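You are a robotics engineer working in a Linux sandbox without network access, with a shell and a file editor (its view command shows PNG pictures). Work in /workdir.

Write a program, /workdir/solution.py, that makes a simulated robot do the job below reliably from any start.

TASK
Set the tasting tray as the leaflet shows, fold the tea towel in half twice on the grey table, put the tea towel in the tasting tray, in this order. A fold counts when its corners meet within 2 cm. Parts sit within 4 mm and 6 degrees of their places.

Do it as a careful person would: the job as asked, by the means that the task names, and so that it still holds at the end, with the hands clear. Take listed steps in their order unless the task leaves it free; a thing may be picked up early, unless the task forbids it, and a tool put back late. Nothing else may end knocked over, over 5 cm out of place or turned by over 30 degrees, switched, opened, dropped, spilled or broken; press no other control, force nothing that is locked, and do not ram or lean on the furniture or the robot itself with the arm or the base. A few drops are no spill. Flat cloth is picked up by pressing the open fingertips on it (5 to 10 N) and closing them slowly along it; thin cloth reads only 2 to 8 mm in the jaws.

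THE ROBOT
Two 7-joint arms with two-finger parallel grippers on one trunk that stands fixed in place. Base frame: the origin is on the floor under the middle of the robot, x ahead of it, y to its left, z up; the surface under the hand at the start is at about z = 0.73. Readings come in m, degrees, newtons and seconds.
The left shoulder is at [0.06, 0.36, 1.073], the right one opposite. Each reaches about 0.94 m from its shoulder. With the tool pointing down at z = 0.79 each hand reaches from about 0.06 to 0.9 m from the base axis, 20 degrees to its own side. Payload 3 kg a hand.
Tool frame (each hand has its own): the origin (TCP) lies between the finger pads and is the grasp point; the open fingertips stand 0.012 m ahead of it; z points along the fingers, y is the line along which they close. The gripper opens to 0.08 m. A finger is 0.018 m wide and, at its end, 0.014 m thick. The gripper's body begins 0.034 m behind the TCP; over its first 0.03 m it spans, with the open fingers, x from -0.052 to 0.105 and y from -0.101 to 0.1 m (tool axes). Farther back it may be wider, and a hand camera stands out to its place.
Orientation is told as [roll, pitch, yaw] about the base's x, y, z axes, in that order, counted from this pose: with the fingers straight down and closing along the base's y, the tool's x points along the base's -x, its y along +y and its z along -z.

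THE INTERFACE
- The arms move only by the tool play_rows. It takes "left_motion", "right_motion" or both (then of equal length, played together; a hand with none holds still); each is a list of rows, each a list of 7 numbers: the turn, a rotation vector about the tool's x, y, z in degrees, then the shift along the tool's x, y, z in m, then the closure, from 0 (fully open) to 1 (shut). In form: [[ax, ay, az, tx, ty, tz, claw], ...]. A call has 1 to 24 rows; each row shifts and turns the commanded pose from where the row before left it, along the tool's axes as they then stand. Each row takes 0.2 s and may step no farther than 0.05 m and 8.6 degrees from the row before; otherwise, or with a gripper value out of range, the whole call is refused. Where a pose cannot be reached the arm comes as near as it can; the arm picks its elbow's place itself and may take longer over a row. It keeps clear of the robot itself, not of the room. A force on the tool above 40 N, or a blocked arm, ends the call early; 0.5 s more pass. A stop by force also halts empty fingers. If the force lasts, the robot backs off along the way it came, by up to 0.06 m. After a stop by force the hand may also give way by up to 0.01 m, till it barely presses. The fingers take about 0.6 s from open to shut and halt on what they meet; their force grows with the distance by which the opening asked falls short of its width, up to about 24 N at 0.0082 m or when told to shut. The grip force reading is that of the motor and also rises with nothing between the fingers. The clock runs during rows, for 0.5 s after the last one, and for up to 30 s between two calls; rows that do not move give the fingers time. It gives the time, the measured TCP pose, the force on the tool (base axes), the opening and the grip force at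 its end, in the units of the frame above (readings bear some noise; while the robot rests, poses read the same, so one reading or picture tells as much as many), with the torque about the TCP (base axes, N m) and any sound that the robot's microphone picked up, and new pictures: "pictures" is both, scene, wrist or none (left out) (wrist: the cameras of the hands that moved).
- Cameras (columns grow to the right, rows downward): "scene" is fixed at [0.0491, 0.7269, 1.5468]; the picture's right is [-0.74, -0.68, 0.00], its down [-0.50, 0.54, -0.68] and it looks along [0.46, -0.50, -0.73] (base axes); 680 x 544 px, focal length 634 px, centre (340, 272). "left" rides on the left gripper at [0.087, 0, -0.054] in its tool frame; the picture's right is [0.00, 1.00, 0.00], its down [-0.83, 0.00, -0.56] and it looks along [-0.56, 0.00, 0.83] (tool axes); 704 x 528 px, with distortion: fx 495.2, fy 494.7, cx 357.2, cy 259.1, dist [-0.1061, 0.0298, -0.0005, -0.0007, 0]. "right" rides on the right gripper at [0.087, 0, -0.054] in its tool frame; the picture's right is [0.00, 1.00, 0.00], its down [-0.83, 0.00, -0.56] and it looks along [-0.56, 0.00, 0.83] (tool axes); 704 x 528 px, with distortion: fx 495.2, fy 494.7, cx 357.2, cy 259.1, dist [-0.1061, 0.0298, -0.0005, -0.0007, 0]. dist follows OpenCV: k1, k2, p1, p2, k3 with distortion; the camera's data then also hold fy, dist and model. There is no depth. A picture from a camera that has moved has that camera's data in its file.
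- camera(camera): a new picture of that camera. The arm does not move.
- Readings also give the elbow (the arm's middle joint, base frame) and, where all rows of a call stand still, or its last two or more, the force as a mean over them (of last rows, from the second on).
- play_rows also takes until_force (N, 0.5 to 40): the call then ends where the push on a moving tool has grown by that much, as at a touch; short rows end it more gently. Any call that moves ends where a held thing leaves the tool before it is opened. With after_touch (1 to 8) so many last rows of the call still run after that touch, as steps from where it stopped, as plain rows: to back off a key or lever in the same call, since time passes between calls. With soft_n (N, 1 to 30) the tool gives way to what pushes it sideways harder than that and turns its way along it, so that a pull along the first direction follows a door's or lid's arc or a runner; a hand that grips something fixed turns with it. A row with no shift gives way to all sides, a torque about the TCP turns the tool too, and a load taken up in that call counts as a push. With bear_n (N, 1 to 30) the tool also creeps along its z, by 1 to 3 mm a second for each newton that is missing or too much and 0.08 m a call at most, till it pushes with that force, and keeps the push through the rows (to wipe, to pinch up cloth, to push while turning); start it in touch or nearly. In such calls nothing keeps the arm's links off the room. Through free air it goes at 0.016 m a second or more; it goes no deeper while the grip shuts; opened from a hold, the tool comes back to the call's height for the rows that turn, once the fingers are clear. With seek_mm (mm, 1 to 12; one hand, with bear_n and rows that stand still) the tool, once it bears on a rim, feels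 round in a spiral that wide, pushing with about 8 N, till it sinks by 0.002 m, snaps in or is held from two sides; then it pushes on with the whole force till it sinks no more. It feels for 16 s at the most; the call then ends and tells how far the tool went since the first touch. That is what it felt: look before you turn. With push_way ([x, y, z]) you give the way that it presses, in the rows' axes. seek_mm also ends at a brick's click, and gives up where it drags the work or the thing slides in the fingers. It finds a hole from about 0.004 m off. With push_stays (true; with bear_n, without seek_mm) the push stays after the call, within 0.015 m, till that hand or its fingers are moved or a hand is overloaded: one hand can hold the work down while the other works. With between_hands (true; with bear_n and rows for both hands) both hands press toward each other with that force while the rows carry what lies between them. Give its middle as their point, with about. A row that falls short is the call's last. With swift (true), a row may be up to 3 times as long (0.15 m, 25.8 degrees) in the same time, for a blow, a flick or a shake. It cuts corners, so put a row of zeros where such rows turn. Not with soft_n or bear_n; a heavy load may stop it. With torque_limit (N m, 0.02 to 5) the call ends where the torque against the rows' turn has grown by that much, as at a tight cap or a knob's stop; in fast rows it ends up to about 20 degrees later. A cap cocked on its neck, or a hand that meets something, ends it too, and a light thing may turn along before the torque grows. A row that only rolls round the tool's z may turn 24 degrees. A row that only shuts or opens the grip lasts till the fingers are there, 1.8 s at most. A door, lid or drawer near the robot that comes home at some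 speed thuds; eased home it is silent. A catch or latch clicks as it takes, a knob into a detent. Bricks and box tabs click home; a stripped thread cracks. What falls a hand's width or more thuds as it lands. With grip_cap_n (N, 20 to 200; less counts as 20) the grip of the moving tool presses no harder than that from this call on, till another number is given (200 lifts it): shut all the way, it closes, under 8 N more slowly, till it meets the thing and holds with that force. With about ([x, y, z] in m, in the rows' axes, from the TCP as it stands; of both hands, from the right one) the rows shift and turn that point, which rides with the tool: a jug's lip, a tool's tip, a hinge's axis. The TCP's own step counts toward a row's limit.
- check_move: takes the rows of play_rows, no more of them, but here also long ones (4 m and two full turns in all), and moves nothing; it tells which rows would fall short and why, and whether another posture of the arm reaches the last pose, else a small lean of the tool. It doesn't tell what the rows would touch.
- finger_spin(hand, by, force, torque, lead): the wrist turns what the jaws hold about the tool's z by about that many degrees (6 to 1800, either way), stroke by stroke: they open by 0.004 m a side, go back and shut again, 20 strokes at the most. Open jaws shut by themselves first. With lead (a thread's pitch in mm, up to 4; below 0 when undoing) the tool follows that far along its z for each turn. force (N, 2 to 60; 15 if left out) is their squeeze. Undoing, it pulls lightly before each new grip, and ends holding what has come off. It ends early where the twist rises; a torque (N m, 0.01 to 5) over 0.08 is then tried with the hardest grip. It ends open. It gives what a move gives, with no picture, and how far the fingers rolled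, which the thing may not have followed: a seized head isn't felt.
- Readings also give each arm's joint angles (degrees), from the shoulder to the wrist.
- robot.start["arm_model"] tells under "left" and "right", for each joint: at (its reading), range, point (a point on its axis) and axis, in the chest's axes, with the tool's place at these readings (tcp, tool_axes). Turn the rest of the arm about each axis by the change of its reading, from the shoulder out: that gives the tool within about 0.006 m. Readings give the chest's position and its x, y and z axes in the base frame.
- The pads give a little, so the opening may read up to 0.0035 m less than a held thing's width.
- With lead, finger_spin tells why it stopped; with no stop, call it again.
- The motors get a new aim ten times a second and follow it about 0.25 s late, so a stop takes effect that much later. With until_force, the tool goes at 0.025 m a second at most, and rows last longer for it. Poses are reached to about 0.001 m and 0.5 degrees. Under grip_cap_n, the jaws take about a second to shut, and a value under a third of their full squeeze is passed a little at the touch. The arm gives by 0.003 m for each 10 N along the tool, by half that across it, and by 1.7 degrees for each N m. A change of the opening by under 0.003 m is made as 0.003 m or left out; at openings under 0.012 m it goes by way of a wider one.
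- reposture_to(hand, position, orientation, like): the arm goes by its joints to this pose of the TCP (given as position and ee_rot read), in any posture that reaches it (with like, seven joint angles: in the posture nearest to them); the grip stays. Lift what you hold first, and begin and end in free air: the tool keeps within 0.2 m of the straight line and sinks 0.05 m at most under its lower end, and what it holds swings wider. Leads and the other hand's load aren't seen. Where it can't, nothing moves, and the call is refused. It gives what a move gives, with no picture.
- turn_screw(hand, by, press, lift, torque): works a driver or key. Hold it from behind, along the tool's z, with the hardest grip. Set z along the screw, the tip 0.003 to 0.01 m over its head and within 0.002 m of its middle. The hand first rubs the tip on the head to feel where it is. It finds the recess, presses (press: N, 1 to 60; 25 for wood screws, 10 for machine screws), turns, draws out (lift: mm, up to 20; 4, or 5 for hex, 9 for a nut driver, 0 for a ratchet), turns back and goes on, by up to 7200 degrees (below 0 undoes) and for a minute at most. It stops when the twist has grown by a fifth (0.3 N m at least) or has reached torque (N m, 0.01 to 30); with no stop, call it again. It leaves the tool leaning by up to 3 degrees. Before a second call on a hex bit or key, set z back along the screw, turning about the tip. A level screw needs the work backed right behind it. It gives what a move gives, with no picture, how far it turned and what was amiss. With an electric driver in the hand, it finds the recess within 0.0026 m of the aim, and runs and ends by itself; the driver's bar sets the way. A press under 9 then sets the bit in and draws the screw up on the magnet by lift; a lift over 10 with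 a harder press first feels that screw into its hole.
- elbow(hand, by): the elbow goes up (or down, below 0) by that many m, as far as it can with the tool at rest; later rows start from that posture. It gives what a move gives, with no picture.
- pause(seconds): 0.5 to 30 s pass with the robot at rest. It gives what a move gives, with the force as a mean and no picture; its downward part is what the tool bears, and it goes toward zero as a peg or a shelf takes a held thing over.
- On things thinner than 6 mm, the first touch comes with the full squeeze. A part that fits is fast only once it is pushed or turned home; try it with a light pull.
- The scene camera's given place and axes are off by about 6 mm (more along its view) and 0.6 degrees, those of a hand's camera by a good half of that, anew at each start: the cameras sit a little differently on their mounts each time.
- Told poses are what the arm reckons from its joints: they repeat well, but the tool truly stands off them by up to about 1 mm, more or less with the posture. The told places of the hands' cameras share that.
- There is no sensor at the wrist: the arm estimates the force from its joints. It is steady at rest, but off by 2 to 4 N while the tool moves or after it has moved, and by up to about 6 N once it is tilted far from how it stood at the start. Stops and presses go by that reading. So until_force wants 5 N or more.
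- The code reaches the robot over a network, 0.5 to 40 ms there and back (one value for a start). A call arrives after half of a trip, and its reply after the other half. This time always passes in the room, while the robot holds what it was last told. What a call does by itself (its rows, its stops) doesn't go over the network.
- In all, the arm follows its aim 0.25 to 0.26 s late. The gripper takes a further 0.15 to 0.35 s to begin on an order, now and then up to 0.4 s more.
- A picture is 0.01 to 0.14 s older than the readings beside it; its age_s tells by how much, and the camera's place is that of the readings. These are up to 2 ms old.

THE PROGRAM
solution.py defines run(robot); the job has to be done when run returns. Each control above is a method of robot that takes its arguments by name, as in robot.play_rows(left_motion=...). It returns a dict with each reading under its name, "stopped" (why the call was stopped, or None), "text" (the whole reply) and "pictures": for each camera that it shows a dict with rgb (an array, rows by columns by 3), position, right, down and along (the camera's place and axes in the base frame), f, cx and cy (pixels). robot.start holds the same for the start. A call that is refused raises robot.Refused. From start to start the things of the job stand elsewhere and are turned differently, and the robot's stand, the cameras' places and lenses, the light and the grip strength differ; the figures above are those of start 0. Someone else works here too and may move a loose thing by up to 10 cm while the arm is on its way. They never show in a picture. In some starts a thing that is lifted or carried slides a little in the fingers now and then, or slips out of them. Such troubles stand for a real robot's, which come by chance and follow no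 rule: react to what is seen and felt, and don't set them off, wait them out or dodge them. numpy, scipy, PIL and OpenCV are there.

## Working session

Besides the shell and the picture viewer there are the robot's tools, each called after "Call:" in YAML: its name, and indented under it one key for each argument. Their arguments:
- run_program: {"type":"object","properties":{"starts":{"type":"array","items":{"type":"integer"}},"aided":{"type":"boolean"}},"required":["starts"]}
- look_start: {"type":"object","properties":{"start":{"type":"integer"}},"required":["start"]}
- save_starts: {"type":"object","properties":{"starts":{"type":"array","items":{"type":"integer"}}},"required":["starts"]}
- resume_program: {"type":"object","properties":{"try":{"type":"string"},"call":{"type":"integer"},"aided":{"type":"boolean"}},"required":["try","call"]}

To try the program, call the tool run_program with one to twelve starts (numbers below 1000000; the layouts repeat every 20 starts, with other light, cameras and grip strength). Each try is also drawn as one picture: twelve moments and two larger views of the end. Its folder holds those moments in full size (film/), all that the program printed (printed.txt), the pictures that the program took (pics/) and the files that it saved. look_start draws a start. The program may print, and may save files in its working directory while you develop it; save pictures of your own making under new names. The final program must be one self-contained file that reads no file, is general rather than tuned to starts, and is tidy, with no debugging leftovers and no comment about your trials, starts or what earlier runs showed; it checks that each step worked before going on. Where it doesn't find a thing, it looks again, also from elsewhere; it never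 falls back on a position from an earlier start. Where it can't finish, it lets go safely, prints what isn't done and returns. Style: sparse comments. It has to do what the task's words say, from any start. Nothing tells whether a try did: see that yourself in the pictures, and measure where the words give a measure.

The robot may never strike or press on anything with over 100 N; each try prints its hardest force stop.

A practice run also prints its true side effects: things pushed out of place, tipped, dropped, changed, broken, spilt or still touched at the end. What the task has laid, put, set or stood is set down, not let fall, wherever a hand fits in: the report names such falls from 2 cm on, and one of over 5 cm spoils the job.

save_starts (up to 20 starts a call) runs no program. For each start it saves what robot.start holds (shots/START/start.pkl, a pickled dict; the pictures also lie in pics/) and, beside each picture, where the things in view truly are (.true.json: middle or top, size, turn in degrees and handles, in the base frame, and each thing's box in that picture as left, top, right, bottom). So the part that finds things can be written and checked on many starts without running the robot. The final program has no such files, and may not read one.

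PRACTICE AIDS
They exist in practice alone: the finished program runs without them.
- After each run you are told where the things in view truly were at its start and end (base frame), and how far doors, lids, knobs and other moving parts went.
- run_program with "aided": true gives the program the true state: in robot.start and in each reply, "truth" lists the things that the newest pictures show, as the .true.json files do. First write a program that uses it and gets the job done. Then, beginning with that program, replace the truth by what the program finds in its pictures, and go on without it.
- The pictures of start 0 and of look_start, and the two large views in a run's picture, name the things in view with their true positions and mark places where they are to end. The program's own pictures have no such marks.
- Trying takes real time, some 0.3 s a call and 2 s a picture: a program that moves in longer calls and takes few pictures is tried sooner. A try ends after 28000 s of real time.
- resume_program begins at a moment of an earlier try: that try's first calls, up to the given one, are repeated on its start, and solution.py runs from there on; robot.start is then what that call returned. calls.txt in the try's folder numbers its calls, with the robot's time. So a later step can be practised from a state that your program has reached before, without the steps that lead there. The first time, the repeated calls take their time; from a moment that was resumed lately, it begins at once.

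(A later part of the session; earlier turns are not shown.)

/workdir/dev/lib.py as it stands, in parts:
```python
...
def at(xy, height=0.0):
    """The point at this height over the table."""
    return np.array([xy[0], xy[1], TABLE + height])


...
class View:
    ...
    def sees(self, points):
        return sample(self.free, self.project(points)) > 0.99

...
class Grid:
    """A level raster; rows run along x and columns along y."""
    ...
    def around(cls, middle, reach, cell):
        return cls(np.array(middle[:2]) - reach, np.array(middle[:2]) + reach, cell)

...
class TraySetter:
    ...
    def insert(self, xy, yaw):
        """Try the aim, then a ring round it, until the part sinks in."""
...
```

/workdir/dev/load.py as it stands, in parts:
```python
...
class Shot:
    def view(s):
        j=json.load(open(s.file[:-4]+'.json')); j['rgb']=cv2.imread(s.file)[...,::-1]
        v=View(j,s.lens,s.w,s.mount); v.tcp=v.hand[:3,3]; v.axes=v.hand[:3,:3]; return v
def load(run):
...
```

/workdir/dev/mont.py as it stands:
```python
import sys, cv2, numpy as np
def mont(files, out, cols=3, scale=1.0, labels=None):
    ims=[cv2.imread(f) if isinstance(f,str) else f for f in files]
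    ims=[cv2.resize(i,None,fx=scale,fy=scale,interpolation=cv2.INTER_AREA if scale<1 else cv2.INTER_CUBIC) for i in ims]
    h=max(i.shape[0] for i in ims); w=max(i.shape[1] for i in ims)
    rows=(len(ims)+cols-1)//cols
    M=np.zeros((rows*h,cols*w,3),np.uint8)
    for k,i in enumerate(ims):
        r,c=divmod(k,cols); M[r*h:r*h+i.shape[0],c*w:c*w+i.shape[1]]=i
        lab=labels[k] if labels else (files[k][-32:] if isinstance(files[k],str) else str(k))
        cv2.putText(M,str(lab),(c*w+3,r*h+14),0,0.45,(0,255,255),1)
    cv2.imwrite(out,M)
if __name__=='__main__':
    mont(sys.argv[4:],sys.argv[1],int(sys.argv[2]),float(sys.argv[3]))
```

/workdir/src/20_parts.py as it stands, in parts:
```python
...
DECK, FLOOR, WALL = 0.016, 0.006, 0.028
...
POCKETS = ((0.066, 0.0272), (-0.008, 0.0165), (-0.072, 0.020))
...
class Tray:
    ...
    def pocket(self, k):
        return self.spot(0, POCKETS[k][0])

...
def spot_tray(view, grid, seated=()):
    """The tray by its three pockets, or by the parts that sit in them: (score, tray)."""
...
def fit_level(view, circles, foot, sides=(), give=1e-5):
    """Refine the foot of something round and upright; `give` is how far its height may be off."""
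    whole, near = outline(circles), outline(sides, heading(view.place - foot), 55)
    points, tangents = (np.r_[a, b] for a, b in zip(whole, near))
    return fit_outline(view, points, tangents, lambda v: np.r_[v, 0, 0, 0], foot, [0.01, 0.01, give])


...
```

```bash
cd /workdir; cat src/40_tray.py; cat dev/dbg.py dev/r1.py
```

```text
# ---------------------------------------------------------------- setting the tray

SEARCH = [np.zeros(2)] + [r * way(a) for r, first in ((0.0016, 0), (0.003, 30)) for a in range(first, 360, 60)]


def part_points(part):
    return outline([(h, part.radius) for h in (0, part.height / 2, part.height)], count=12)[0]


def grasp_pose(part, foot, yaw, lean):
    """The tool's pose with its pads on the upper end of the part."""
    axes = tool(yaw, lean)
    height = part.tips + 0.012 * np.cos(np.radians(lean)) + 0.008 * abs(np.sin(np.radians(lean)))
    middle = min(height - 0.003, (part.tips + part.height) / 2)
    return foot + UP * middle + axes[:, 2] * (height - middle) / axes[2, 2], axes


class Hold:
    """Where a part sits in the fingers. Its edges, as seen right after gripping, tell if it slides or swings."""

    def __init__(self, part, hand, view, foot):
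        self.part, self.hand = part, hand
        self.points, self.tangents = outline(part.face + part.sides, heading(view.place - foot), 55, 60)
        self.down = -view.hand[2, :3]
        self.seat = np.linalg.inv(view.hand) @ frame(foot, np.eye(3))
        self.seat[1, 3] = 0
        nudges = [frame([x, y, 0], np.eye(3)) @ self.seat for x, y in block((-0.003, 0.003), (-0.003, 0.003), (0, 0), 0.0004)[:, :2]]
        sharpness = self.profiles(view, nudges)[..., 4:9].max(-1).mean(-1)
        self.seat[1, 3] = nudges[sharpness.argmax()][1, 3]
        self.first, self.sharpness = self.seat, float(sharpness.max())
        self.edges = self.profiles(view, [self.seat])[0]
        self.edges -= self.edges.mean(-1, keepdims=True)

    def profiles(self, view, seats):
        """For each seat and each circle of the part, the mean edge strength across it."""
        poses = view.hand @ np.array(seats)
        uv, ahead = (view.project(p @ poses[:, :3, :3].transpose(0, 2, 1) + poses[:, None, :3, 3])
                     for p in (self.points, self.points + 0.0005 * self.tangents))
        normal = (ahead - uv)[..., ::-1] * [1, -1] / (np.linalg.norm(ahead - uv, axis=-1, keepdims=True) + 1e-9)
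        across = sample(view.log, uv[:, :, None] + normal[:, :, None] * np.linspace(-8.5, 8.5, 14)[:, None])
        slope = np.linalg.norm(np.diff(across, axis=2), axis=-1)
        return (slope / (slope + 0.06)).reshape(len(seats), len(self.part.face + self.part.sides), -1, 13).mean(2)

    def moved(self, slide, swing):
        return frame(slide * self.down, Rotation.from_euler("y", swing, degrees=True).as_matrix()) @ self.first

    def best(self, view, slides, swings):
        trials = [(slide, swing) for slide in slides for swing in swings]
        now = self.profiles(view, [self.moved(*t) for t in trials])
        now -= now.mean(-1, keepdims=True)
        match = (now * self.edges).sum((1, 2)) / np.sqrt((self.edges ** 2).sum() * np.maximum((now ** 2).sum((1, 2)), 0.5 * (self.edges ** 2).sum()))
        return float(match.max()), trials[match.argmax()]

    def update(self, view):
        """Follow a slide or a swing; returns whether the part still hangs straight."""
        still = self.best(view, [-0.0003, 0, 0.0003], [0])[0]
        slid, (slide, _) = self.best(view, np.arange(-0.004, 0.02, 0.0003), [0])
        self.seat = self.moved(slide if slid > still + 0.15 else 0, 0)
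        if max(still, slid) > 0.8:
            note("   hold", round(still, 2), round(slid, 2), round(slide * 1e3, 1))
            return True
        swung, motion = self.best(view, np.arange(-0.003, 0.012, 0.0006), np.arange(-30, 30.1, 1.2))
        note("   hold", round(still, 2), round(slid, 2), round(slide * 1e3, 1), round(swung, 2), round(motion[0] * 1e3, 1), round(motion[1], 1))
        if swung > max(still, slid) + 0.1:
            self.seat = self.moved(*motion)
            return abs(motion[1]) < 3
        return max(still, slid) > 0.55

    def load(self, slack=0.0):
        points = carried(self.seat, part_points(self.part))
        return np.r_[points, points + slack * self.down]

    def pose_for(self, foot, yaw):
        """The tool's pose that stands the part upright on this point."""
        upright = self.seat[:3, :3].T
        axes = spin(yaw - heading(upright[:, 1]) + 90) @ upright
        return foot - axes @ self.seat[:3, 3], axes

    def mask(self, view):
        corners = view.project(carried(view.hand, self.load() * 1.05), True)
        cv2.fillConvexPoly(view.free, cv2.convexHull(corners.astype(np.int32)), 0)


class TraySetter:
    def __init__(self, bench):
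        self.bench, self.arms = bench, bench.arms
        self.hold = None

    def goal(self, part):
        return at(self.bench.tray.pocket(part.pocket), part.seat)

    def survey(self, wanted):
        """Look over the table until the wanted part is found."""
        bench = self.bench
        spots = [(0.12, 0.27), (0.08, 0.33), (0.14, 0.05), (0.1, 0.48), (0.0, 0.2), (0.22, 0.25), (0.1, -0.15)]
        views = []
        bench.loose.pop(wanted, None)
        for k, spot in enumerate(spots):
            views.append(bench.look_at("right", at(bench.tray.spot(*spot)), 0.5, 12 * (k % 2), 30 - 18 * (k % 2)))
            bench.note_borders(views[-1])
            self.note_parts(views[-2:])
            missing = [p for p in LEAFLET_ORDER if bench.foot_of(p) is None]
            if bench.leaflet and wanted not in missing and (not missing or k >= 3):
                return
        if wanted not in bench.loose:
            raise Trouble(f"the {wanted.name} was not found")

    def note_parts(self, views):
        bench = self.bench
        grid = Grid(bench.tray.row - [0.2, 0.3], bench.tray.row + [0.42, 0.7], 0.001)
        taken = [bench.foot_of(p) for p in bench.seated]
        found = {}
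        for part in LEAFLET_ORDER:
            if part in bench.seated:
                continue
            for score, xy in spot_part(views[-1], part, grid, count=4):
                if score > (0.55 if part.colour in (is_grey, is_green) else 0.3) and all(dist(xy, t) > 0.028 for t in taken):
                    if part.colour is is_grey and CUP not in bench.seated:
                        score = self.agreement(views, part, xy)
                    found[part] = max(found.get(part, (0.35, None)), (score, xy), key=lambda f: f[0])
        bench.loose.update({part: at(xy) for part, (_, xy) in found.items() if xy is not None})
        note("  parts", {p.name: (round(s, 2), None if xy is None else xy.round(3).tolist()) for p, (s, xy) in found.items()})

    @staticmethod
    def agreement(views, part, xy):
        """Cup and basket have the same rim; only at its true height does it coincide in two views."""
        feet = [fit_part(view, part, at(xy)) for view in views]
        if len(feet) < 2 or any(foot is None for foot in feet):
            return 0.0
        return float(ramp(dist(*feet), 0.0035, 0.0005))

    def inspect(self, part, foot):
        """Where the part stands near this place, seen aslant and from above, and whether it stands level."""
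        views = [self.bench.look_at("right", foot + UP * part.height, 0.19, 0, pitch) for pitch in (0, 34)]
        foot = locate(views, part, foot)
        note("  inspect", part.name, None if foot is None else (((foot - self.goal(part)) * 1e3).round(1), [round(fit_level(v, part.face, foot)[1], 2) for v in views]), self.arms.robot.truth[TRUE[part.name]]["tilt"])
        return foot, foot is not None and fit_level(views[0], part.face, foot)[1] > 0.72

    def stance(self, hand, part, foot, lean, width, without):
        """The best turn of the hand at this place: (cost, yaw)."""
        body, options = hand_points(width), []
        for yaw in range(-100, 101, 10):
            point, axes = grasp_pose(part, foot, yaw, lean)
            gap = self.bench.room(body @ axes.T + point, without)
            effort = max(strain(hand, point, axes), strain(hand, point + 0.07 * UP, axes))
            options.append((ramp(gap, 0.016, 0.004) + 10 * ramp(gap, 0.004, -0.02) + effort ** 2
                            + 10 * ramp(effort, 0.85, 1.2) + abs(yaw) / 300, yaw))
        return min(options)

    def plan(self, hand, part, goal):
        """(cost, lean, yaw to take it, yaw to put it down); the lean stays, so the part stays upright."""
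        foot, options = self.bench.loose[part], []
        stack = [part, part.under, part.under and part.under.under]
        for lean in (0, 10, -10, 18, -18, 26):
            take = self.stance(hand, part, foot, lean, min(part.grip + 0.022, 0.08), stack if foot[2] > TABLE + 0.02 else [part])
            put = self.stance(hand, part, goal, lean, part.grip + 0.012, stack)
            options.append((take[0] + put[0] + abs(lean) / 40, lean, take[1], put[1]))
        return min(options)

    def take(self, hand, part, lean, yaw):
        bench, arms = self.bench, self.arms
        arms.opening[hand] = min(part.grip + 0.022, 0.08)
        place = bench.loose[part]
        point, axes = grasp_pose(part, place, yaw, lean)
        bench.travel(hand, point + 0.075 * UP, axes, margin=0.02)
        view = arms.look(hand)
        foot = fit_part(view, part, place)
        if foot is None or dist(foot, place) > 0.012:
            raise Trouble(f"the {part.name} is not where it was")
        if part.colour is is_grey and abs(fit_level(view, part.face, foot, part.sides, 0.01)[0][2] - foot[2]) > 0.006:
            raise Trouble("the cup and the basket were mixed up")
        foot = fit_level(view, part.face, foot, part.sides)[0]
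        point = grasp_pose(part, foot, yaw, lean)[0]
        stopped = arms.move(hand, np.r_[point[:2], foot[2] + part.height + 0.022], axes, 0.025)
        score, xy = spot_part(arms.look(hand), part, Grid.around(foot, 0.04, 0.0007), foot[2] - TABLE, 1)[0]
        if stopped or score < 0.15 or dist(xy, foot) > 0.005:
            raise Trouble(f"the {part.name} has moved")
        if arms.move(hand, point, axes, 0.005, until_force=12) or arms.settle(hand, point, axes):
            raise Trouble(f"the fingers met something at the {part.name}")
        arms.grip([hand], 0.0)
        hold = Hold(part, hand, arms.look(hand), foot)
        note("  grip", arms.width(hand), round(hold.sharpness, 2), (hold.seat[:3, 3] * 1e3).round(1))
        if abs(arms.width(hand) - part.grip) > 0.004:
            raise Trouble(f"the {part.name} is not well in the fingers")
        del bench.loose[part]
        self.hold = hold

    def holding(self):
        return self.hold and abs(self.arms.width(self.hold.hand) - self.hold.part.grip) < 0.005

    def check(self, straight=True):
        if not self.holding():
            raise Trouble(f"the {self.hold.part.name} slipped out")
        view = self.arms.look(self.hold.hand)
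        if not self.hold.update(view) and straight:
            raise Trouble(f"the {self.hold.part.name} has turned in the fingers")
        self.hold.mask(view)
        return view

    def carry(self, foot, yaw):
        hold = self.hold
        self.bench.travel(hold.hand, *hold.pose_for(foot, yaw), hold.load(0.008), margin=0.006, step=0.03)

    def sight(self, view, part):
        """The middle of the opening that the part goes into."""
        tray = self.bench.tray
        if part.under:
            foot = fit_part(view, part.under, self.goal(part.under))
        else:
            radius = POCKETS[part.pocket][1]
            grid = Grid.around(tray.pocket(part.pocket), radius + 0.016, 0.0007)
            rgb, valid = view.chart(grid, DECK)
            (score, index), = peaks(ring_score(edge_field(np.log(rgb + 8), valid, 0.8), [radius], grid.cell), 1, 1)
            foot, share = fit_level(view, [(DECK, radius)], at(grid.xy(index)))
            foot = foot if score > 0.25 and share > 0.5 else None
        if foot is None:
            raise Trouble(f"the place for the {part.name} was not seen")
        note("  sight", ((foot[:2] - tray.pocket(part.pocket)) * 1e3).round(1))
        tray.row = tray.row + foot[:2] - tray.pocket(part.pocket)
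        return foot[:2]

    def insert(self, xy, yaw):
        """Try the aim, then a ring round it, until the part sinks in."""
        arms, hold = self.arms, self.hold
        part, hand = hold.part, hold.hand
        self.bench.travel(hand, *hold.pose_for(at(xy, part.entry + 0.014), yaw), hold.load(), margin=0.002, step=0.025)
        for offset in SEARCH:
            self.check()
            above, axes = hold.pose_for(at(xy + offset, part.entry + 0.003), yaw)
            if arms.settle(hand, above, axes, 0.01):
                break
            free = arms.force(hand)[2]
            arms.move(hand, above - 0.007 * UP, axes, 0.0025)
            note("  probe", (offset * 1e3).round(1), round((above[2] - arms.point(hand)[2] - 0.003) * 1e3, 1), arms.force(hand))
            if above[2] - arms.point(hand)[2] > 0.0053 and arms.force(hand)[2] - free < 7:
                home = np.r_[arms.point(hand)[:2], above[2] - 0.003 - part.entry + part.seat]
                if arms.point(hand)[2] > home[2] + 0.008:
                    arms.move(hand, home + 0.004 * UP, axes, 0.005, until_force=12)
                arms.move(hand, home, axes, 0.002, until_force=9)
                note("  home", round((arms.point(hand)[2] - home[2]) * 1e3, 1), arms.force(hand))
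                if arms.point(hand)[2] < home[2] + 0.009:
                    self.check()
                    return
            arms.move(hand, np.r_[arms.point(hand)[:2], above[2] + 0.002], axes, 0.008)
        raise Trouble(f"the {part.name} does not go in")

    def release(self):
        hand, self.hold = self.hold.hand, None
        self.arms.grip([hand], min(self.arms.width(hand) + 0.012, 0.08))
        self.arms.shift([hand], 0.05 * UP, 0.02)

    def free_spot(self, hand):
        """Bare table beside the tray, in easy reach."""
        bench = self.bench
        spots = [at(bench.tray.spot(ahead, left)) for ahead in np.arange(0, 0.25, 0.03) for left in np.arange(0.17, 0.34, 0.03)]
        return max(spots, key=lambda p: min(bench.room(p[None]), 0.07)
                   - 0.05 * max(strain(h, p + 0.06 * UP, tool()) for h in {hand, "right"}))

    def put_down(self, spot, yaw):
        hold = self.hold
        self.arms.shift([hold.hand], 0.015 * UP, 0.015)
        self.carry(spot + 0.016 * UP, yaw)
        self.check(straight=False)
        self.arms.move(hold.hand, *hold.pose_for(spot + 0.006 * UP, yaw), step=0.003, until_force=9)
        self.arms.move(hold.hand, *hold.pose_for(spot - 0.002 * UP, yaw), step=0.003, until_force=9)
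        self.bench.loose[hold.part] = spot
        self.release()

    def set_part(self, part):
        bench = self.bench
        cost, lean, take_yaw, put_yaw = self.plan("right", part, self.goal(part))
        note(" plan", part.name, round(cost, 2), lean, take_yaw, put_yaw)
        if cost > 3:
            spot = self.free_spot("left")
            other = self.plan("left", part, spot)
            if other[0] < cost - 1:
                bench.park("right")
                self.take("left", part, *other[1:3])
                self.put_down(spot, other[3])
                bench.park("left")
                return
        self.take("right", part, lean, take_yaw)
        aside = way(put_yaw) * (2 * part.radius - 0.005)
        self.arms.shift(["right"], 0.016 * UP, 0.008)
        self.carry(at(self.goal(part)[:2] + aside, max(part.entry + 0.018, WALL + 0.016)), put_yaw)
        self.insert(self.sight(self.check(), part), put_yaw)
        self.release()
        bench.loose[part] = self.goal(part)

    def recover(self):
        """Set down what is held, get the hands clear and find the tray again."""
        bench, arms = self.bench, self.arms
        if self.holding():
            hand = self.hold.hand
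            try:
                self.put_down(self.free_spot(hand), heading(arms.axes(hand)[:, 1]) - 90)
            except Trouble:
                if self.holding():
                    raise
        if self.hold:
            point, goal = arms.point(self.hold.hand), self.goal(self.hold.part)
            bench.loose[self.hold.part], self.hold = goal if dist(point, goal) < 0.03 else at(point), None
        for hand in HANDS:
            if arms.point(hand)[2] < TABLE + 0.16:
                arms.grip([hand], min(arms.width(hand) + 0.012, 0.08))
                arms.shift([hand], 0.08 * UP, 0.02)
        bench.park("left")
        bench.find_tray()

    def find(self, part):
        """Bring the part's place up to date; returns whether it sits where it belongs."""
        bench = self.bench
        for surveyed in (False, True):
            if part in bench.loose and bench.tray.gap(bench.loose[part]) < 0:
                foot, level = self.inspect(part, bench.loose[part])
                if foot is not None:
                    bench.loose[part] = foot
                    return level and dist(foot, self.goal(part)) < 0.006 and abs(foot[2] - self.goal(part)[2]) < 0.004
            if not surveyed:
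                self.survey(part)
        return False

    def run(self):
        bench = self.bench
        for part in LEAFLET_ORDER:
            for _ in range(8):
                try:
                    if self.find(part):
                        del bench.loose[part]
                        bench.seated.append(part)
                        break
                    self.set_part(part)
                except Trouble as trouble:
                    note("TROUBLE", trouble, self.arms.robot.truth.get(TRUE[part.name]))
                    self.recover()
            else:
                raise Trouble(f"the {part.name} could not be set")




import time as _time, pickle as _pickle
_log = open("log.txt", "w", buffering=1)
_trace = open("trace.txt", "w", buffering=1)
_t0 = _time.time()
_n = [0, 0.0]
np.set_printoptions(suppress=True, linewidth=200, legacy="1.25")
def note(*a):
    print("%4.0f %4.0f #%d" % (_time.time() - _t0, _n[1], _n[0]), *a, file=_log)
class Traced:
    def __init__(self, robot):
        self._r = robot; self.start = robot.start; self.Refused = robot.Refused; self.truth = {}
        self._see(robot.start)
        try: _pickle.dump(Arms(robot).lens, open("lens.pkl", "wb"))
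        except Exception: pass
    def _see(self, r):
        for t in r.get("truth") or []:
            if "centre" in t or t["name"] not in self.truth: self.truth[t["name"]] = t
    def __getattr__(self, name):
        f = getattr(self._r, name)
        def g(**k):
            r = f(**k); _n[0] += 1; self.last = r; _n[1] = r.get("time", _n[1]); self._see(r)
            s = "#%d %.1f %s " % (_n[0], _n[1], name)
            for h in ("left", "right"):
                if h + "_motion" in k:
                    m = np.array(k[h + "_motion"])
                    s += "%s[%d %s c%.2f] p%s r%s f%s w%.4f g%.0f " % (h[0].upper(), len(m), (m[:, 3:6].sum(0) * 1e3).round(1), m[-1, 6], np.array(r[h + "_position"]), np.array(r[h + "_ee_rot"]), np.array(r[h + "_contact_force"]), r[h + "_gripper_width"], r[h + "_grip_force"])
            s += str({a: b for a, b in k.items() if "motion" not in a and a != "pictures"}) + " " + str(r.get("stopped") or "")
            extra = [l for l in r.get("text", "").splitlines() if l.strip() and not l.startswith(("left_", "right_", "time", "chest", "stopped", "right joints", "left joints"))]
            print(s, *([] if name == "camera" else extra), file=_trace)
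            return r
        return g
TRUE = dict(zip([p.name for p in LEAFLET_ORDER], ['tasting cup', 'infuser basket', 'cup lid', 'sand timer', 'leaf caddy', 'caddy lid']))
def run(robot):
    bench = Bench(Traced(robot))
    try:
        bench.park("left")
        bench.calibrate_right()
        setter = TraySetter(bench)
        setter.survey(CUP)
        bench.calibrate_left()
        setter.run()
        view = bench.find_tray()
        bench.park("right")
        note("DONE", bench.near_edge, bench.leaflet)
        _pickle.dump((bench.tray.row, bench.tray.yaw, bench.near_edge, bench.leaflet, bench.arms.mount, _n[0]), open("state.pkl", "wb"))
    except Trouble as t:
        note("GAVE UP", t)
```

```bash
cd /workdir; for s in 0 2; do echo "== $s"; grep -n "" runs/010_start$s/log.txt | sed -n 1,200p | cut -c1-220 | grep -v "hold\|probe" | tail -n 32; done
```

```text
== 0
135: 499  456 #369   parts {'caddy': (0.87, [0.511, -0.065]), 'caddy lid': (0.94, [0.567, 0.078])}
136: 499  456 #369  plan caddy 0.74 18 30 -50
137: 508  466 #379   grip 0.0379 0.73 [-11.7  -1.   38.2]
139: 516  472 #382   sight [-0.3  1. ]
142: 521  476 #387   home 0.6 [-0.5 -1.3  1.1]
144: 522  476 #388 TROUBLE the caddy has turned in the fingers {'name': 'leaf caddy', 'centre': [0.508, -0.338, 0.76], 'size': [0.039, 0.039, 0.046], 'yaw': -23.0, 'tilt': 0, 'foot_top_z': [0.737, 0.783]}
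146: 544  493 #400 tray 0.88 Tray(row=array([ 0.50940125, -0.26599575]), yaw=0.0)
147: 547  496 #402   parts {'caddy': (0.87, [0.512, -0.066]), 'caddy lid': (0.94, [0.567, 0.078])}
148: 547  496 #402  plan caddy 0.74 18 30 -50
149: 554  505 #410   grip 0.0379 0.77 [-12.3  -1.4  38.2]
151: 559  511 #413   sight [-1.4 -0.4]
154: 564  515 #418   home -0.0 [-0.7 -2.1  0.8]
156: 565  515 #419 TROUBLE the caddy has turned in the fingers {'name': 'leaf caddy', 'centre': [0.508, -0.337, 0.759], 'size': [0.039, 0.039, 0.046], 'yaw': -103.0, 'tilt': 0, 'foot_top_z': [0.736, 0.782]}
158: 579  532 #431 tray 0.88 Tray(row=array([ 0.50944154, -0.26643655]), yaw=-0.5)
159: 582  536 #433   parts {'caddy': (0.87, [0.511, -0.065]), 'caddy lid': (0.94, [0.566, 0.078])}
160: 582  536 #433  plan caddy 0.74 18 30 -50
161: 589  545 #441   grip 0.0382 0.76 [-12.2  -1.4  38.2]
163: 597  551 #444   sight [-1.1 -0.6]
166: 604  556 #450   home -0.1 [ 0.5 -0.2  0.7]
168: 605  556 #451 TROUBLE the caddy has turned in the fingers {'name': 'leaf caddy', 'centre': [0.508, -0.338, 0.759], 'size': [0.039, 0.039, 0.046], 'yaw': 178.0, 'tilt': 0, 'foot_top_z': [0.736, 0.782]}
170: 618  573 #463 tray 0.88 Tray(row=array([ 0.50879014, -0.26601832]), yaw=-0.5)
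171: 621  576 #465   parts {'caddy': (0.88, [0.514, -0.066]), 'caddy lid': (0.94, [0.567, 0.077])}
172: 621  576 #465  plan caddy 0.74 18 30 -50
173: 628  585 #473   grip 0.0382 0.74 [-12.   -1.4  38.4]
175: 634  591 #476   sight [-0.4 -0.5]
186: 653  609 #500   home 0.4 [ 0.8 -0.4 -0.3]
188: 654  609 #501 TROUBLE the caddy has turned in the fingers {'name': 'leaf caddy', 'centre': [0.507, -0.337, 0.76], 'size': [0.039, 0.039, 0.046], 'yaw': 99.0, 'tilt': 0, 'foot_top_z': [0.736, 0.783]}
190: 667  625 #513 tray 0.87 Tray(row=array([ 0.50885462, -0.26653438]), yaw=-0.5)
191: 670  628 #515   parts {'caddy': (0.88, [0.514, -0.066]), 'caddy lid': (0.94, [0.567, 0.077])}
192: 670  628 #515  plan caddy 0.74 18 30 -50
193: 676  637 #523   grip 0.0385 0.74 [-11.9  -1.4  38.3]
195: 681  643 #526   sight [-0.4  0.3]
== 2
92: 370  310 #253   home -0.4 [ 2.2 -1.2  2.1]
94: 372  310 #254 TROUBLE the caddy has turned in the fingers {'name': 'leaf caddy', 'centre': [0.458, -0.486, 0.76], 'size': [0.039, 0.039, 0.046], 'yaw': 110.0, 'tilt': 0, 'foot_top_z': [0.736, 0.783]}
96: 392  326 #266 tray 0.92 Tray(row=array([ 0.45868805, -0.41413357]), yaw=-0.5)
97: 395  329 #268   parts {'caddy': (0.9, [0.461, -0.212]), 'caddy lid': (0.97, [0.497, -0.055])}
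98: 396  329 #268  plan caddy 0.74 18 30 -50
99: 403  338 #276   grip 0.038 0.64 [-11.4   0.6  39.3]
101: 410  344 #279   sight [0.2 1.2]
104: 417  349 #285   home -0.8 [ 3.  -0.9 -0.1]
106: 418  349 #286 TROUBLE the caddy has turned in the fingers {'name': 'leaf caddy', 'centre': [0.457, -0.486, 0.759], 'size': [0.039, 0.039, 0.046], 'yaw': 30.0, 'tilt': 0, 'foot_top_z': [0.736, 0.782]}
108: 438  365 #298 tray 0.92 Tray(row=array([ 0.45828091, -0.41393993]), yaw=-0.5)
109: 442  369 #300   parts {'caddy': (0.91, [0.46, -0.21]), 'caddy lid': (0.97, [0.497, -0.056])}
110: 443  369 #300  plan caddy 0.74 18 30 -50
111: 451  380 #310   grip 0.038 0.67 [-10.8   1.   39.5]
113: 458  386 #313   sight [0.7 1.4]
116: 466  391 #319   home 0.4 [-1.2 -1.   1. ]
118: 467  391 #320 TROUBLE the caddy has turned in the fingers {'name': 'leaf caddy', 'centre': [0.458, -0.485, 0.76], 'size': [0.039, 0.039, 0.046], 'yaw': -49.0, 'tilt': 0, 'foot_top_z': [0.737, 0.783]}
120: 482  408 #332 tray 0.91 Tray(row=array([ 0.45845384, -0.41357025]), yaw=-0.5)
121: 487  410 #334   parts {'caddy': (0.92, [0.46, -0.212]), 'caddy lid': (0.97, [0.497, -0.056])}
122: 487  410 #334  plan caddy 0.74 18 30 -50
123: 496  419 #342   grip 0.038 0.68 [-10.8   0.6  39.4]
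125: 503  425 #345   sight [0.4 0.9]
128: 509  429 #350   home 0.1 [ 1.7 -3.  -0.5]
130: 510  429 #351 TROUBLE the caddy has turned in the fingers {'name': 'leaf caddy', 'centre': [0.457, -0.485, 0.76], 'size': [0.039, 0.039, 0.046], 'yaw': -129.0, 'tilt': 0, 'foot_top_z': [0.737, 0.783]}
132: 524  446 #363 tray 0.91 Tray(row=array([ 0.4582535 , -0.41365307]), yaw=-0.5)
133: 527  449 #365   parts {'caddy': (0.91, [0.46, -0.211]), 'caddy lid': (0.97, [0.497, -0.056])}
134: 527  449 #365  plan caddy 0.74 18 30 -50
135: 534  458 #373   grip 0.0384 0.66 [-11.    1.   39.2]
137: 542  464 #376   sight [0.7 1.4]
140: 547  469 #381   home -0.3 [ 1.4 -1.   0. ]
142: 548  469 #382 TROUBLE the caddy has turned in the fingers {'name': 'leaf caddy', 'centre': [0.457, -0.484, 0.759], 'size': [0.039, 0.039, 0.046], 'yaw': 151.0, 'tilt': 1, 'foot_top_z': [0.736, 0.783]}
144: 562  485 #394 tray 0.92 Tray(row=array([ 0.45781976, -0.4132643 ]), yaw=-1.0)
145: 562  485 #394 GAVE UP the caddy could not be set
```

```bash
cd /workdir; grep -h "hold" runs/010_start0/log.txt | sed -n 10,24p; for s in 8 10 17 15 5 6 19 16; do echo "== $s"; grep "TROUBLE\|GAVE\|DONE" runs/010_start$s/log.txt | cut -c1-200 | sed "s/'size': [^]]*], //; s/'name': //; s/'foot_top_z'.*//" | head -n 8; done
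```

```text
 185  151 #116    hold 0.96 0.95 -0.1
 187  152 #118    hold 0.96 0.93 -0.1
 192  158 #124    hold 0.63 0.62 0.2 0.85 -2.4 -16.8
 200  163 #127    hold 0.85 0.83 -0.1
 232  194 #149    hold 0.95 0.94 -0.1
 235  195 #151    hold 0.95 0.92 -0.1
 241  200 #157    hold 0.63 0.63 0.2 0.78 -0.6 -4.8
 247  206 #160    hold 0.9 0.89 -0.1
 275  234 #182    hold 0.96 0.96 -0.1
 278  236 #184    hold 0.94 0.93 -0.1
 283  239 #188    hold 0.92 0.9 -0.1
 288  243 #194    hold 0.6 0.58 0.2 0.85 -1.8 -12.0
 294  249 #197    hold 0.91 0.91 -0.1
 320  280 #221    hold 0.97 0.95 -0.1
 322  281 #223    hold 0.97 0.94 -0.1
== 8
 221  171 #136 TROUBLE the sand timer has turned in the fingers {'sand timer', 'centre': [0.459, -0.323, 0.778], 'yaw': -97.0, 'tilt': 0, 
 312  250 #207 TROUBLE the caddy has turned in the fingers {'leaf caddy', 'centre': [0.458, -0.386, 0.759], 'yaw': 67.0, 'tilt': 0, 
 351  290 #238 TROUBLE the caddy has turned in the fingers {'leaf caddy', 'centre': [0.459, -0.386, 0.76], 'yaw': -13.0, 'tilt': 0, 
 392  327 #269 TROUBLE the caddy has turned in the fingers {'leaf caddy', 'centre': [0.459, -0.386, 0.759], 'yaw': -94.0, 'tilt': 0, 
 438  366 #301 TROUBLE the caddy has turned in the fingers {'leaf caddy', 'centre': [0.459, -0.386, 0.76], 'yaw': -178.0, 'tilt': 0, 
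 483  404 #333 TROUBLE the caddy has turned in the fingers {'leaf caddy', 'centre': [0.459, -0.386, 0.76], 'yaw': 102.0, 'tilt': 0, 
 523  443 #366 TROUBLE the caddy has turned in the fingers {'leaf caddy', 'centre': [0.459, -0.386, 0.761], 'yaw': 26.0, 'tilt': 1, 
 553  474 #392 TROUBLE the right hand did not arrive (stopped in row 4 (right hand): the held thing left the tool; the commanded pose is now the measured one) {'leaf caddy', 'centre': [0.468, 
== 10
 240  190 #149 TROUBLE the caddy has turned in the fingers {'leaf caddy', 'centre': [0.458, -0.438, 0.759], 'yaw': -13.0, 'tilt': 0, 
 287  232 #181 TROUBLE the caddy has turned in the fingers {'leaf caddy', 'centre': [0.458, -0.438, 0.759], 'yaw': -94.0, 'tilt': 1, 
 332  272 #214 TROUBLE the caddy has turned in the fingers {'leaf caddy', 'centre': [0.459, -0.438, 0.759], 'yaw': -173.0, 'tilt': 0, 
 375  312 #245 TROUBLE the caddy has turned in the fingers {'leaf caddy', 'centre': [0.459, -0.438, 0.759], 'yaw': 106.0, 'tilt': 0, 
 418  351 #276 TROUBLE the caddy has turned in the fingers {'leaf caddy', 'centre': [0.459, -0.438, 0.759], 'yaw': 26.0, 'tilt': 0, 
 463  390 #307 TROUBLE the caddy has turned in the fingers {'leaf caddy', 'centre': [0.459, -0.438, 0.759], 'yaw': -54.0, 'tilt': 0, 
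 504  429 #338 TROUBLE the caddy has turned in the fingers {'leaf caddy', 'centre': [0.459, -0.439, 0.759], 'yaw': -134.0, 'tilt': 0, 
 546  470 #369 TROUBLE the caddy has turned in the fingers {'leaf caddy', 'centre': [0.459, -0.438, 0.759], 'yaw': 146.0, 'tilt': 0, 
== 17
 256  194 #132 TROUBLE the sand timer has turned in the fingers {'sand timer', 'centre': [0.508, -0.471, 0.802], 'yaw': -150.0, 'tilt': 0, 
 296  229 #159 TROUBLE the sand timer has turned in the fingers {'sand timer', 'centre': [0.509, -0.47, 0.802], 'yaw': 160.0, 'tilt': 0, 
 379  312 #233 TROUBLE the caddy has turned in the fingers {'leaf caddy', 'centre': [0.509, -0.536, 0.759], 'yaw': 36.0, 'tilt': 0, 
 416  343 #256 TROUBLE the caddy was not found {'leaf caddy', 'centre': [0.464, -0.519, 0.766], 'yaw': 22.0, 'tilt': 90, 
 446  367 #273 TROUBLE the caddy was not found {'leaf caddy', 'centre': [0.464, -0.519, 0.766], 'yaw': 22.0, 'tilt': 90, 
 476  393 #290 TROUBLE the caddy was not found {'leaf caddy', 'centre': [0.464, -0.519, 0.766], 'yaw': 22.0, 'tilt': 90, 
 503  417 #307 TROUBLE the caddy was not found {'leaf caddy', 'centre': [0.464, -0.519, 0.766], 'yaw': 22.0, 'tilt': 90, 
 530  444 #324 TROUBLE the caddy was not found {'leaf caddy', 'centre': [0.464, -0.519, 0.766], 'yaw': 22.0, 'tilt': 90, 
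== 15
 206  170 #139 TROUBLE the caddy has moved {'leaf caddy', 'centre': [0.625, -0.21, 0.753], 'yaw': -89.0, 'tilt': 0, 
 239  199 #163 TROUBLE the caddy has turned in the fingers {'leaf caddy', 'centre': [0.507, -0.487, 0.759], 'yaw': -140.0, 'tilt': 0, 
 287  236 #195 TROUBLE the caddy has turned in the fingers {'leaf caddy', 'centre': [0.507, -0.487, 0.759], 'yaw': 137.0, 'tilt': 0, 
 318  268 #219 TROUBLE the right hand did not arrive (stopped in row 19 (right hand): the held thing left the tool; the commanded pose is now the measured one) {'leaf caddy', 'centre': [0.524,
 346  296 #246 TROUBLE the caddy has turned in the fingers {'leaf caddy', 'centre': [0.507, -0.487, 0.759], 'yaw': 29.0, 'tilt': 0, 
 384  327 #269 TROUBLE the caddy was not found {'leaf caddy', 'centre': [0.442, 0.225, 0.02], 'yaw': 161.0, 'tilt': 90, 
 406  346 #282 TROUBLE the caddy is not where it was {'leaf caddy', 'centre': [0.442, 0.225, 0.02], 'yaw': 161.0, 'tilt': 90, 
 435  372 #301 TROUBLE the caddy was not found {'leaf caddy', 'centre': [0.442, 0.225, 0.02], 'yaw': 161.0, 'tilt': 90, 
== 5
 197  157 #125 TROUBLE the sand timer has turned in the fingers {'sand timer', 'centre': [0.509, -0.323, 0.778], 'yaw': -90.0, 'tilt': 0, 
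 250  212 #175 TROUBLE the sand timer has turned in the fingers {'sand timer', 'centre': [0.508, -0.322, 0.779], 'yaw': 29.0, 'tilt': 1, 
 302  262 #222 TROUBLE the sand timer has turned in the fingers {'sand timer', 'centre': [0.508, -0.322, 0.778], 'yaw': 149.0, 'tilt': 0, 
 427  375 #316 DONE (0.4159999999999999, -1.86019653227127e-15) (0.8320000000000001, -0.006981430430498314)
== 6
 239  189 #152 TROUBLE the caddy has turned in the fingers {'leaf caddy', 'centre': [0.508, -0.487, 0.759], 'yaw': -18.0, 'tilt': 0, 
 282  230 #183 TROUBLE the caddy has turned in the fingers {'leaf caddy', 'centre': [0.508, -0.488, 0.759], 'yaw': -69.0, 'tilt': 0, 
 320  270 #216 TROUBLE the caddy has turned in the fingers {'leaf caddy', 'centre': [0.507, -0.487, 0.759], 'yaw': -118.0, 'tilt': 0, 
 408  352 #286 DONE (0.4119999999999999, -1.86019653227127e-15) (0.8180000000000001, 0.02793252919658553)
== 19
 239  183 #146 TROUBLE the caddy has turned in the fingers {'leaf caddy', 'centre': [0.509, -0.487, 0.76], 'yaw': 95.0, 'tilt': 0, 
 303  234 #194 TROUBLE the caddy has turned in the fingers {'leaf caddy', 'centre': [0.509, -0.486, 0.76], 'yaw': 15.0, 'tilt': 0, 
 346  272 #225 TROUBLE the caddy has turned in the fingers {'leaf caddy', 'centre': [0.509, -0.487, 0.76], 'yaw': -65.0, 'tilt': 0, 
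 403  324 #274 TROUBLE the caddy has turned in the fingers {'leaf caddy', 'centre': [0.508, -0.486, 0.76], 'yaw': -145.0, 'tilt': 1, 
 448  362 #305 TROUBLE the caddy has turned in the fingers {'leaf caddy', 'centre': [0.509, -0.486, 0.759], 'yaw': 135.0, 'tilt': 0, 
 498  410 #349 TROUBLE the caddy has turned in the fingers {'leaf caddy', 'centre': [0.508, -0.486, 0.76], 'yaw': 54.0, 'tilt': 0, 
 578  491 #414 DONE (0.41500000000000004, -0.006981430430498314) (0.8089999999999999, -0.020947013909661773)
== 16
 284  225 #195 DONE (0.4650000000000001, -1.86019653227127e-15) (0.887, -1.86019653227127e-15)
```

```bash
cd /workdir; echo "== 7"; cut -c1-200 runs/010_start7/log.txt; echo "== 14"; cut -c1-260 runs/010_start14/log.txt | head -n 24
```

```text
== 7
   7    4 #3 tray 0.93 Tray(row=array([ 0.41 , -0.314]), yaw=0.0)
  24   17 #11 tray 0.93 Tray(row=array([ 0.408, -0.315]), yaw=0.0)
  43   30 #19 tray 0.92 Tray(row=array([ 0.40842405, -0.31499749]), yaw=-0.5)
  56   41 #25 GAVE UP the views of the tray do not agree
== 14
   4    4 #3 tray 0.91 Tray(row=array([ 0.455, -0.46 ]), yaw=0.0)
  12   15 #9 mount right [-5.4  1.7  2.1 -0.2 -0.4  0.1] 0.47 [3, 3, 2, 2]
  27   19 #11   parts {'cup': (0.35, None), 'basket': (0.35, None), 'sand timer': (0.93, [0.666, -0.076]), 'caddy': (0.93, [0.633, -0.155]), 'caddy lid': (0.96, [0.547, -0.181])}
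  36   24 #13   parts {'cup': (0.35, None), 'basket': (0.87, [0.587, -0.263]), 'cup lid': (0.92, [0.403, -0.162]), 'sand timer': (0.89, [0.668, -0.075]), 'caddy': (0.86, [0.634, -0.155]), 'caddy lid': (0.95, [0.546, -0.182])}
  49   28 #15   parts {'cup': (0.35, None), 'basket': (0.35, None), 'cup lid': (0.9, [0.401, -0.157]), 'caddy': (0.84, [0.635, -0.151]), 'caddy lid': (0.93, [0.547, -0.178])}
  62   34 #17   parts {'cup': (0.35, None), 'basket': (0.35, None), 'cup lid': (0.89, [0.401, -0.164]), 'sand timer': (0.87, [0.667, -0.078]), 'caddy': (0.87, [0.633, -0.156]), 'caddy lid': (0.96, [0.546, -0.183])}
  79   38 #19   parts {'cup': (0.35, None), 'basket': (0.35, None), 'cup lid': (0.36, [0.405, -0.16]), 'caddy': (0.86, [0.636, -0.154]), 'caddy lid': (0.95, [0.548, -0.181])}
  90   42 #21   parts {'cup': (0.85, [0.584, -0.262]), 'basket': (0.37, [0.587, -0.263]), 'sand timer': (0.89, [0.666, -0.074]), 'caddy': (0.85, [0.634, -0.154]), 'caddy lid': (0.95, [0.546, -0.181])}
 103   57 #28 mount left [ 4.   3.7 -2.6  1.4  0.1  1.4] 0.3 [6, 6, 4]
 114   65 #31   parts {'cup': (0.35, None), 'basket': (0.35, None), 'sand timer': (0.93, [0.666, -0.076]), 'caddy': (0.93, [0.634, -0.155]), 'caddy lid': (0.96, [0.547, -0.181])}
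 118   69 #33   parts {'cup': (0.35, None), 'basket': (0.93, [0.587, -0.263]), 'cup lid': (0.92, [0.403, -0.162]), 'sand timer': (0.89, [0.668, -0.075]), 'caddy': (0.87, [0.634, -0.155]), 'caddy lid': (0.95, [0.547, -0.182])}
 124   73 #35   parts {'cup': (0.35, None), 'basket': (0.35, None), 'cup lid': (0.9, [0.4, -0.158]), 'caddy': (0.87, [0.633, -0.152]), 'caddy lid': (0.94, [0.545, -0.179])}
 130   78 #37   parts {'cup': (0.35, None), 'basket': (0.35, None), 'cup lid': (0.87, [0.401, -0.164]), 'sand timer': (0.91, [0.666, -0.078]), 'caddy': (0.87, [0.633, -0.156]), 'caddy lid': (0.96, [0.546, -0.183])}
 141   82 #39   parts {'cup': (0.35, None), 'basket': (0.35, None), 'cup lid': (0.35, None), 'caddy': (0.85, [0.637, -0.154]), 'caddy lid': (0.94, [0.548, -0.18])}
 147   86 #41   parts {'cup': (0.8, [0.584, -0.262]), 'basket': (0.35, None), 'sand timer': (0.9, [0.666, -0.074]), 'caddy': (0.86, [0.634, -0.154]), 'caddy lid': (0.95, [0.545, -0.181])}
 148   86 #41  plan cup 0.54 0 -10 0
 157   96 #49   grip 0.0569 0.49 [-0.1 -1.4 53.4]
 164  100 #52    hold 0.86 0.82 -0.1
 164  100 #52   sight [-0.6 -2.5]
 167  101 #54    hold 0.91 0.87 -0.1
 171  105 #58   probe [0. 0.] 2.4 [-2.5  3.3  5.4]
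 172  106 #59   home -0.2 [-2.   2.6  5.1]
 173  106 #60    hold 0.94 0.92 -0.1
 178  113 #66   inspect cup None 0
```

```bash
cd /workdir; cat dev/pics.py dev/load.py; ls runs/010_start7 runs/010_start7/pics | head -40; python3 dev/pics.py 010_start7 0 9 4 0.5
```

```text
import sys,os,cv2
sys.path.insert(0,'/workdir/dev')
from mont import mont
run,a,b=sys.argv[1],int(sys.argv[2]),int(sys.argv[3])
cols=int(sys.argv[4]) if len(sys.argv)>4 else 4
sc=float(sys.argv[5]) if len(sys.argv)>5 else 0.5
d=f'/workdir/runs/{run}/pics'
fs=[f for f in sorted(os.listdir(d),key=lambda f:int(f.split('_')[0])) if f.endswith('.png') and a<=int(f.split('_')[0])<=b]
mont([cv2.imread(f'{d}/{f}') for f in fs],'/workdir/view/a.png',cols,sc,[f[:-4] for f in fs])
print(len(fs))
import sys,os,re,json,cv2,numpy as np
sys.path.insert(0,'/workdir/dev')
from lib import *
from mont import mont
np.set_printoptions(precision=1,suppress=True,linewidth=220)
def nums(s): return np.array([float(x) for x in s.replace(',',' ').split()])
class Shot:
    def view(s):
        j=json.load(open(s.file[:-4]+'.json')); j['rgb']=cv2.imread(s.file)[...,::-1]
        v=View(j,s.lens,s.w,s.mount); v.tcp=v.hand[:3,3]; v.axes=v.hand[:3,:3]; return v
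def load(run):
    d=f'/workdir/runs/{run}'
    fs=[f for f in sorted(os.listdir(d+'/pics'),key=lambda f:int(f.split('_')[0])) if f.endswith('.png') and not f.startswith('000')]
    mount={h:np.zeros(6) for h in HANDS}
    log=open(d+'/log.txt').read().splitlines()
    for l in log:
        m=re.search(r'mount (\w+) \[([^]]*)\]',l)
        if m: mount[m[1]]=nums(m[2])*1e-3
    last={}; out={}
    import pickle
    k=int(run.split('start')[1])
    if os.path.exists(d+'/lens.pkl'): lens=pickle.load(open(d+'/lens.pkl','rb'))
    else:
        class R: start=pickle.load(open(f'/workdir/shots/{k}/start.pkl','rb'))
        lens=Arms(R).lens
    for l in open(d+'/trace.txt'):
        for m in re.finditer(r'([LR])\[\d+ \[[^]]*\] c[\d.]+\] p\[([^]]*)\] r\[([^]]*)\] f\[[^]]*\] w([\d.]+)',l):
            last['left' if m[1]=='L' else 'right']=(nums(m[2]),nums(m[3]),float(m[4]))
        m=re.match(r"#(\d+) [\d.]+ camera \{'camera': '(\w+)'",l)
        if m:
            s=Shot(); s.file=f'{d}/pics/{fs.pop(0)}'; s.hand=m[2]
            if m[2] in last:
                s.p,s.r,s.w=last[m[2]]; s.mount=mount[m[2]]; s.lens=lens[m[2]]; out[int(m[1])]=s
    return out,log
runs/010_start7:
calls.txt
film
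film.png
lens.pkl
log.txt
pics
printed.txt
solution.py
trace.txt

runs/010_start7/pics:
000_left.json
000_left.png
000_right.json
000_right.png
000_scene.json
000_scene.png
003_right.json
003_right.png
006_right.json
006_right.png
008_right.json
008_right.png
011_right.json
011_right.png
013_right.json
013_right.png
016_right.json
016_right.png
018_right.json
018_right.png
021_right.json
021_right.png
023_right.json
023_right.png
026_right.json
026_right.png
028_right.json
028_right.png
6
```

View /workdir/view/a.png

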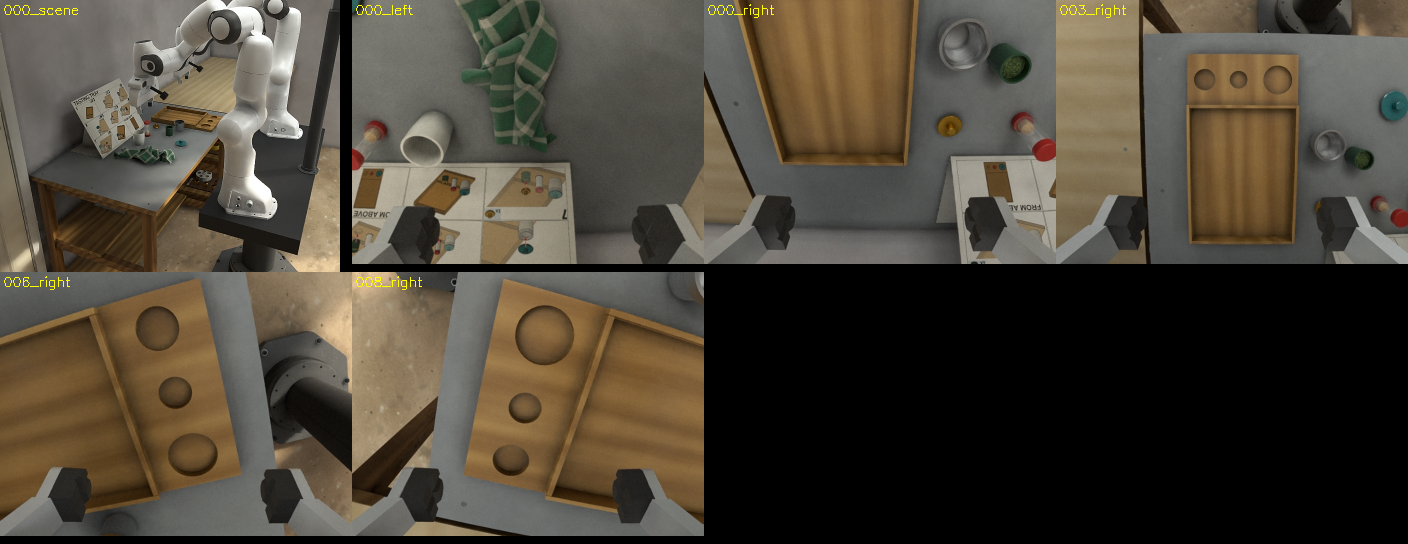

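```bash
cd /workdir; head -n 12 runs/010_start7/trace.txt | cut -c1-220; cat > /tmp/a.py <<'E'
import sys; sys.path.insert(0,'/workdir/dev')
from load import *
np.set_printoptions(precision=4)
S,log=load('010_start7')
tray=Tray(np.array([.41,-.314]),0.0)
for k in sorted(S)[:5]:
    v=S[k].view()
    sc,g=spot_tray(v,Grid.around(tray.row,0.16,0.001))
    print(k,round(sc,2),g)
    for i,(_,r) in enumerate(POCKETS):
        foot,share=fit_level(v,[(DECK,r)],at(g.pocket(i)))
        print('   ',i,v.sees(at(g.pocket(i),DECK)),foot,round(share,2))
E
python3 /tmp/a.py
```

```text
#1 2.2 play_rows L[8 [104.6 228.4 -95.7] c0.00] p[0.4199 0.4498 1.1006] r[-0.2 -0.1  0. ] f[1.1 0.7 0.9] w0.0800 g0 {} 
#2 3.6 play_rows R[4 [  53.9  -79.4 -112. ] c0.00] p[ 0.5145 -0.3301  1.1195] r[ 0.1 29.6  0.1] f[ 2.9 -0.5 -1.3] w0.0800 g0 {} 
#3 3.6 camera {'camera': 'right'} 
#4 6.8 play_rows R[10 [-15.7  55.  236.7] c0.00] p[ 0.4064 -0.3223  0.8991] r[ 0.4 15.1 75.2] f[ 0.2 -0.5  1.9] w0.0800 g0 {} 
#5 6.8 camera {'camera': 'right'} 
#6 11.5 play_rows R[20 [-2.  11.9  0.1] c0.00] p[ 0.4082 -0.3059  0.8987] r[  0.3  14.8 -75.4] f[ 2.8 -2.   0.1] w0.0800 g0 {} 
#7 11.5 camera {'camera': 'right'} 
#8 14.1 play_rows R[10 [-19.1  -1.6  34.3] c0.00] p[ 0.4149 -0.3137  0.8605] r[ 0.3 15.2  0.4] f[ 2.  -0.5  0.2] w0.0800 g0 {} 
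#9 14.1 camera {'camera': 'right'} 
#10 16.9 play_rows R[6 [  84.8    0.5 -243.8] c0.00] p[ 0.4252 -0.3131  1.1191] r[-0.3 29.6 -0.1] f[ 0.9  0.4 -0.1] w0.0800 g0 {} 
#11 16.9 camera {'camera': 'right'} 
#12 20.1 play_rows R[10 [-67.8  -3.3 210.3] c0.00] p[ 0.4044 -0.3223  0.8986] r[ 0.8 15.3 75.3] f[ 1.6 -1.2  2.2] w0.0800 g0 {} 
3 0.91 Tray(row=array([ 0.41 , -0.314]), yaw=0.0)
    0 True [ 0.4101 -0.2485  0.73  ] 1.0
    1 True [ 0.4098 -0.3211  0.73  ] 1.0
    2 True [ 0.4096 -0.3838  0.73  ] 1.0
5 0.81 Tray(row=array([ 0.409, -0.316]), yaw=0.0)
    0 True [ 0.4091 -0.2493  0.73  ] 0.44
    1 True [ 0.4088 -0.3217  0.73  ] 0.78
    2 True [ 0.4089 -0.387   0.73  ] 0.43
7 0.75 Tray(row=array([ 0.407, -0.317]), yaw=0.0)
    0 True [ 0.4066 -0.2514  0.73  ] 0.49
    1 True [ 0.4074 -0.3224  0.73  ] 0.83
    2 True [ 0.4065 -0.3889  0.73  ] 0.47
9 0.74 Tray(row=array([ 0.4084, -0.317 ]), yaw=-0.5)
    0 True [ 0.4087 -0.2505  0.73  ] 0.54
    1 True [ 0.4084 -0.323   0.73  ] 0.68
    2 True [ 0.4076 -0.3885  0.73  ] 0.35
11 0.91 Tray(row=array([ 0.408, -0.315]), yaw=0.0)
    0 True [ 0.4087 -0.2491  0.73  ] 1.0
    1 True [ 0.4083 -0.3216  0.73  ] 1.0
    2 True [ 0.4079 -0.3841  0.73  ] 1.0
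```

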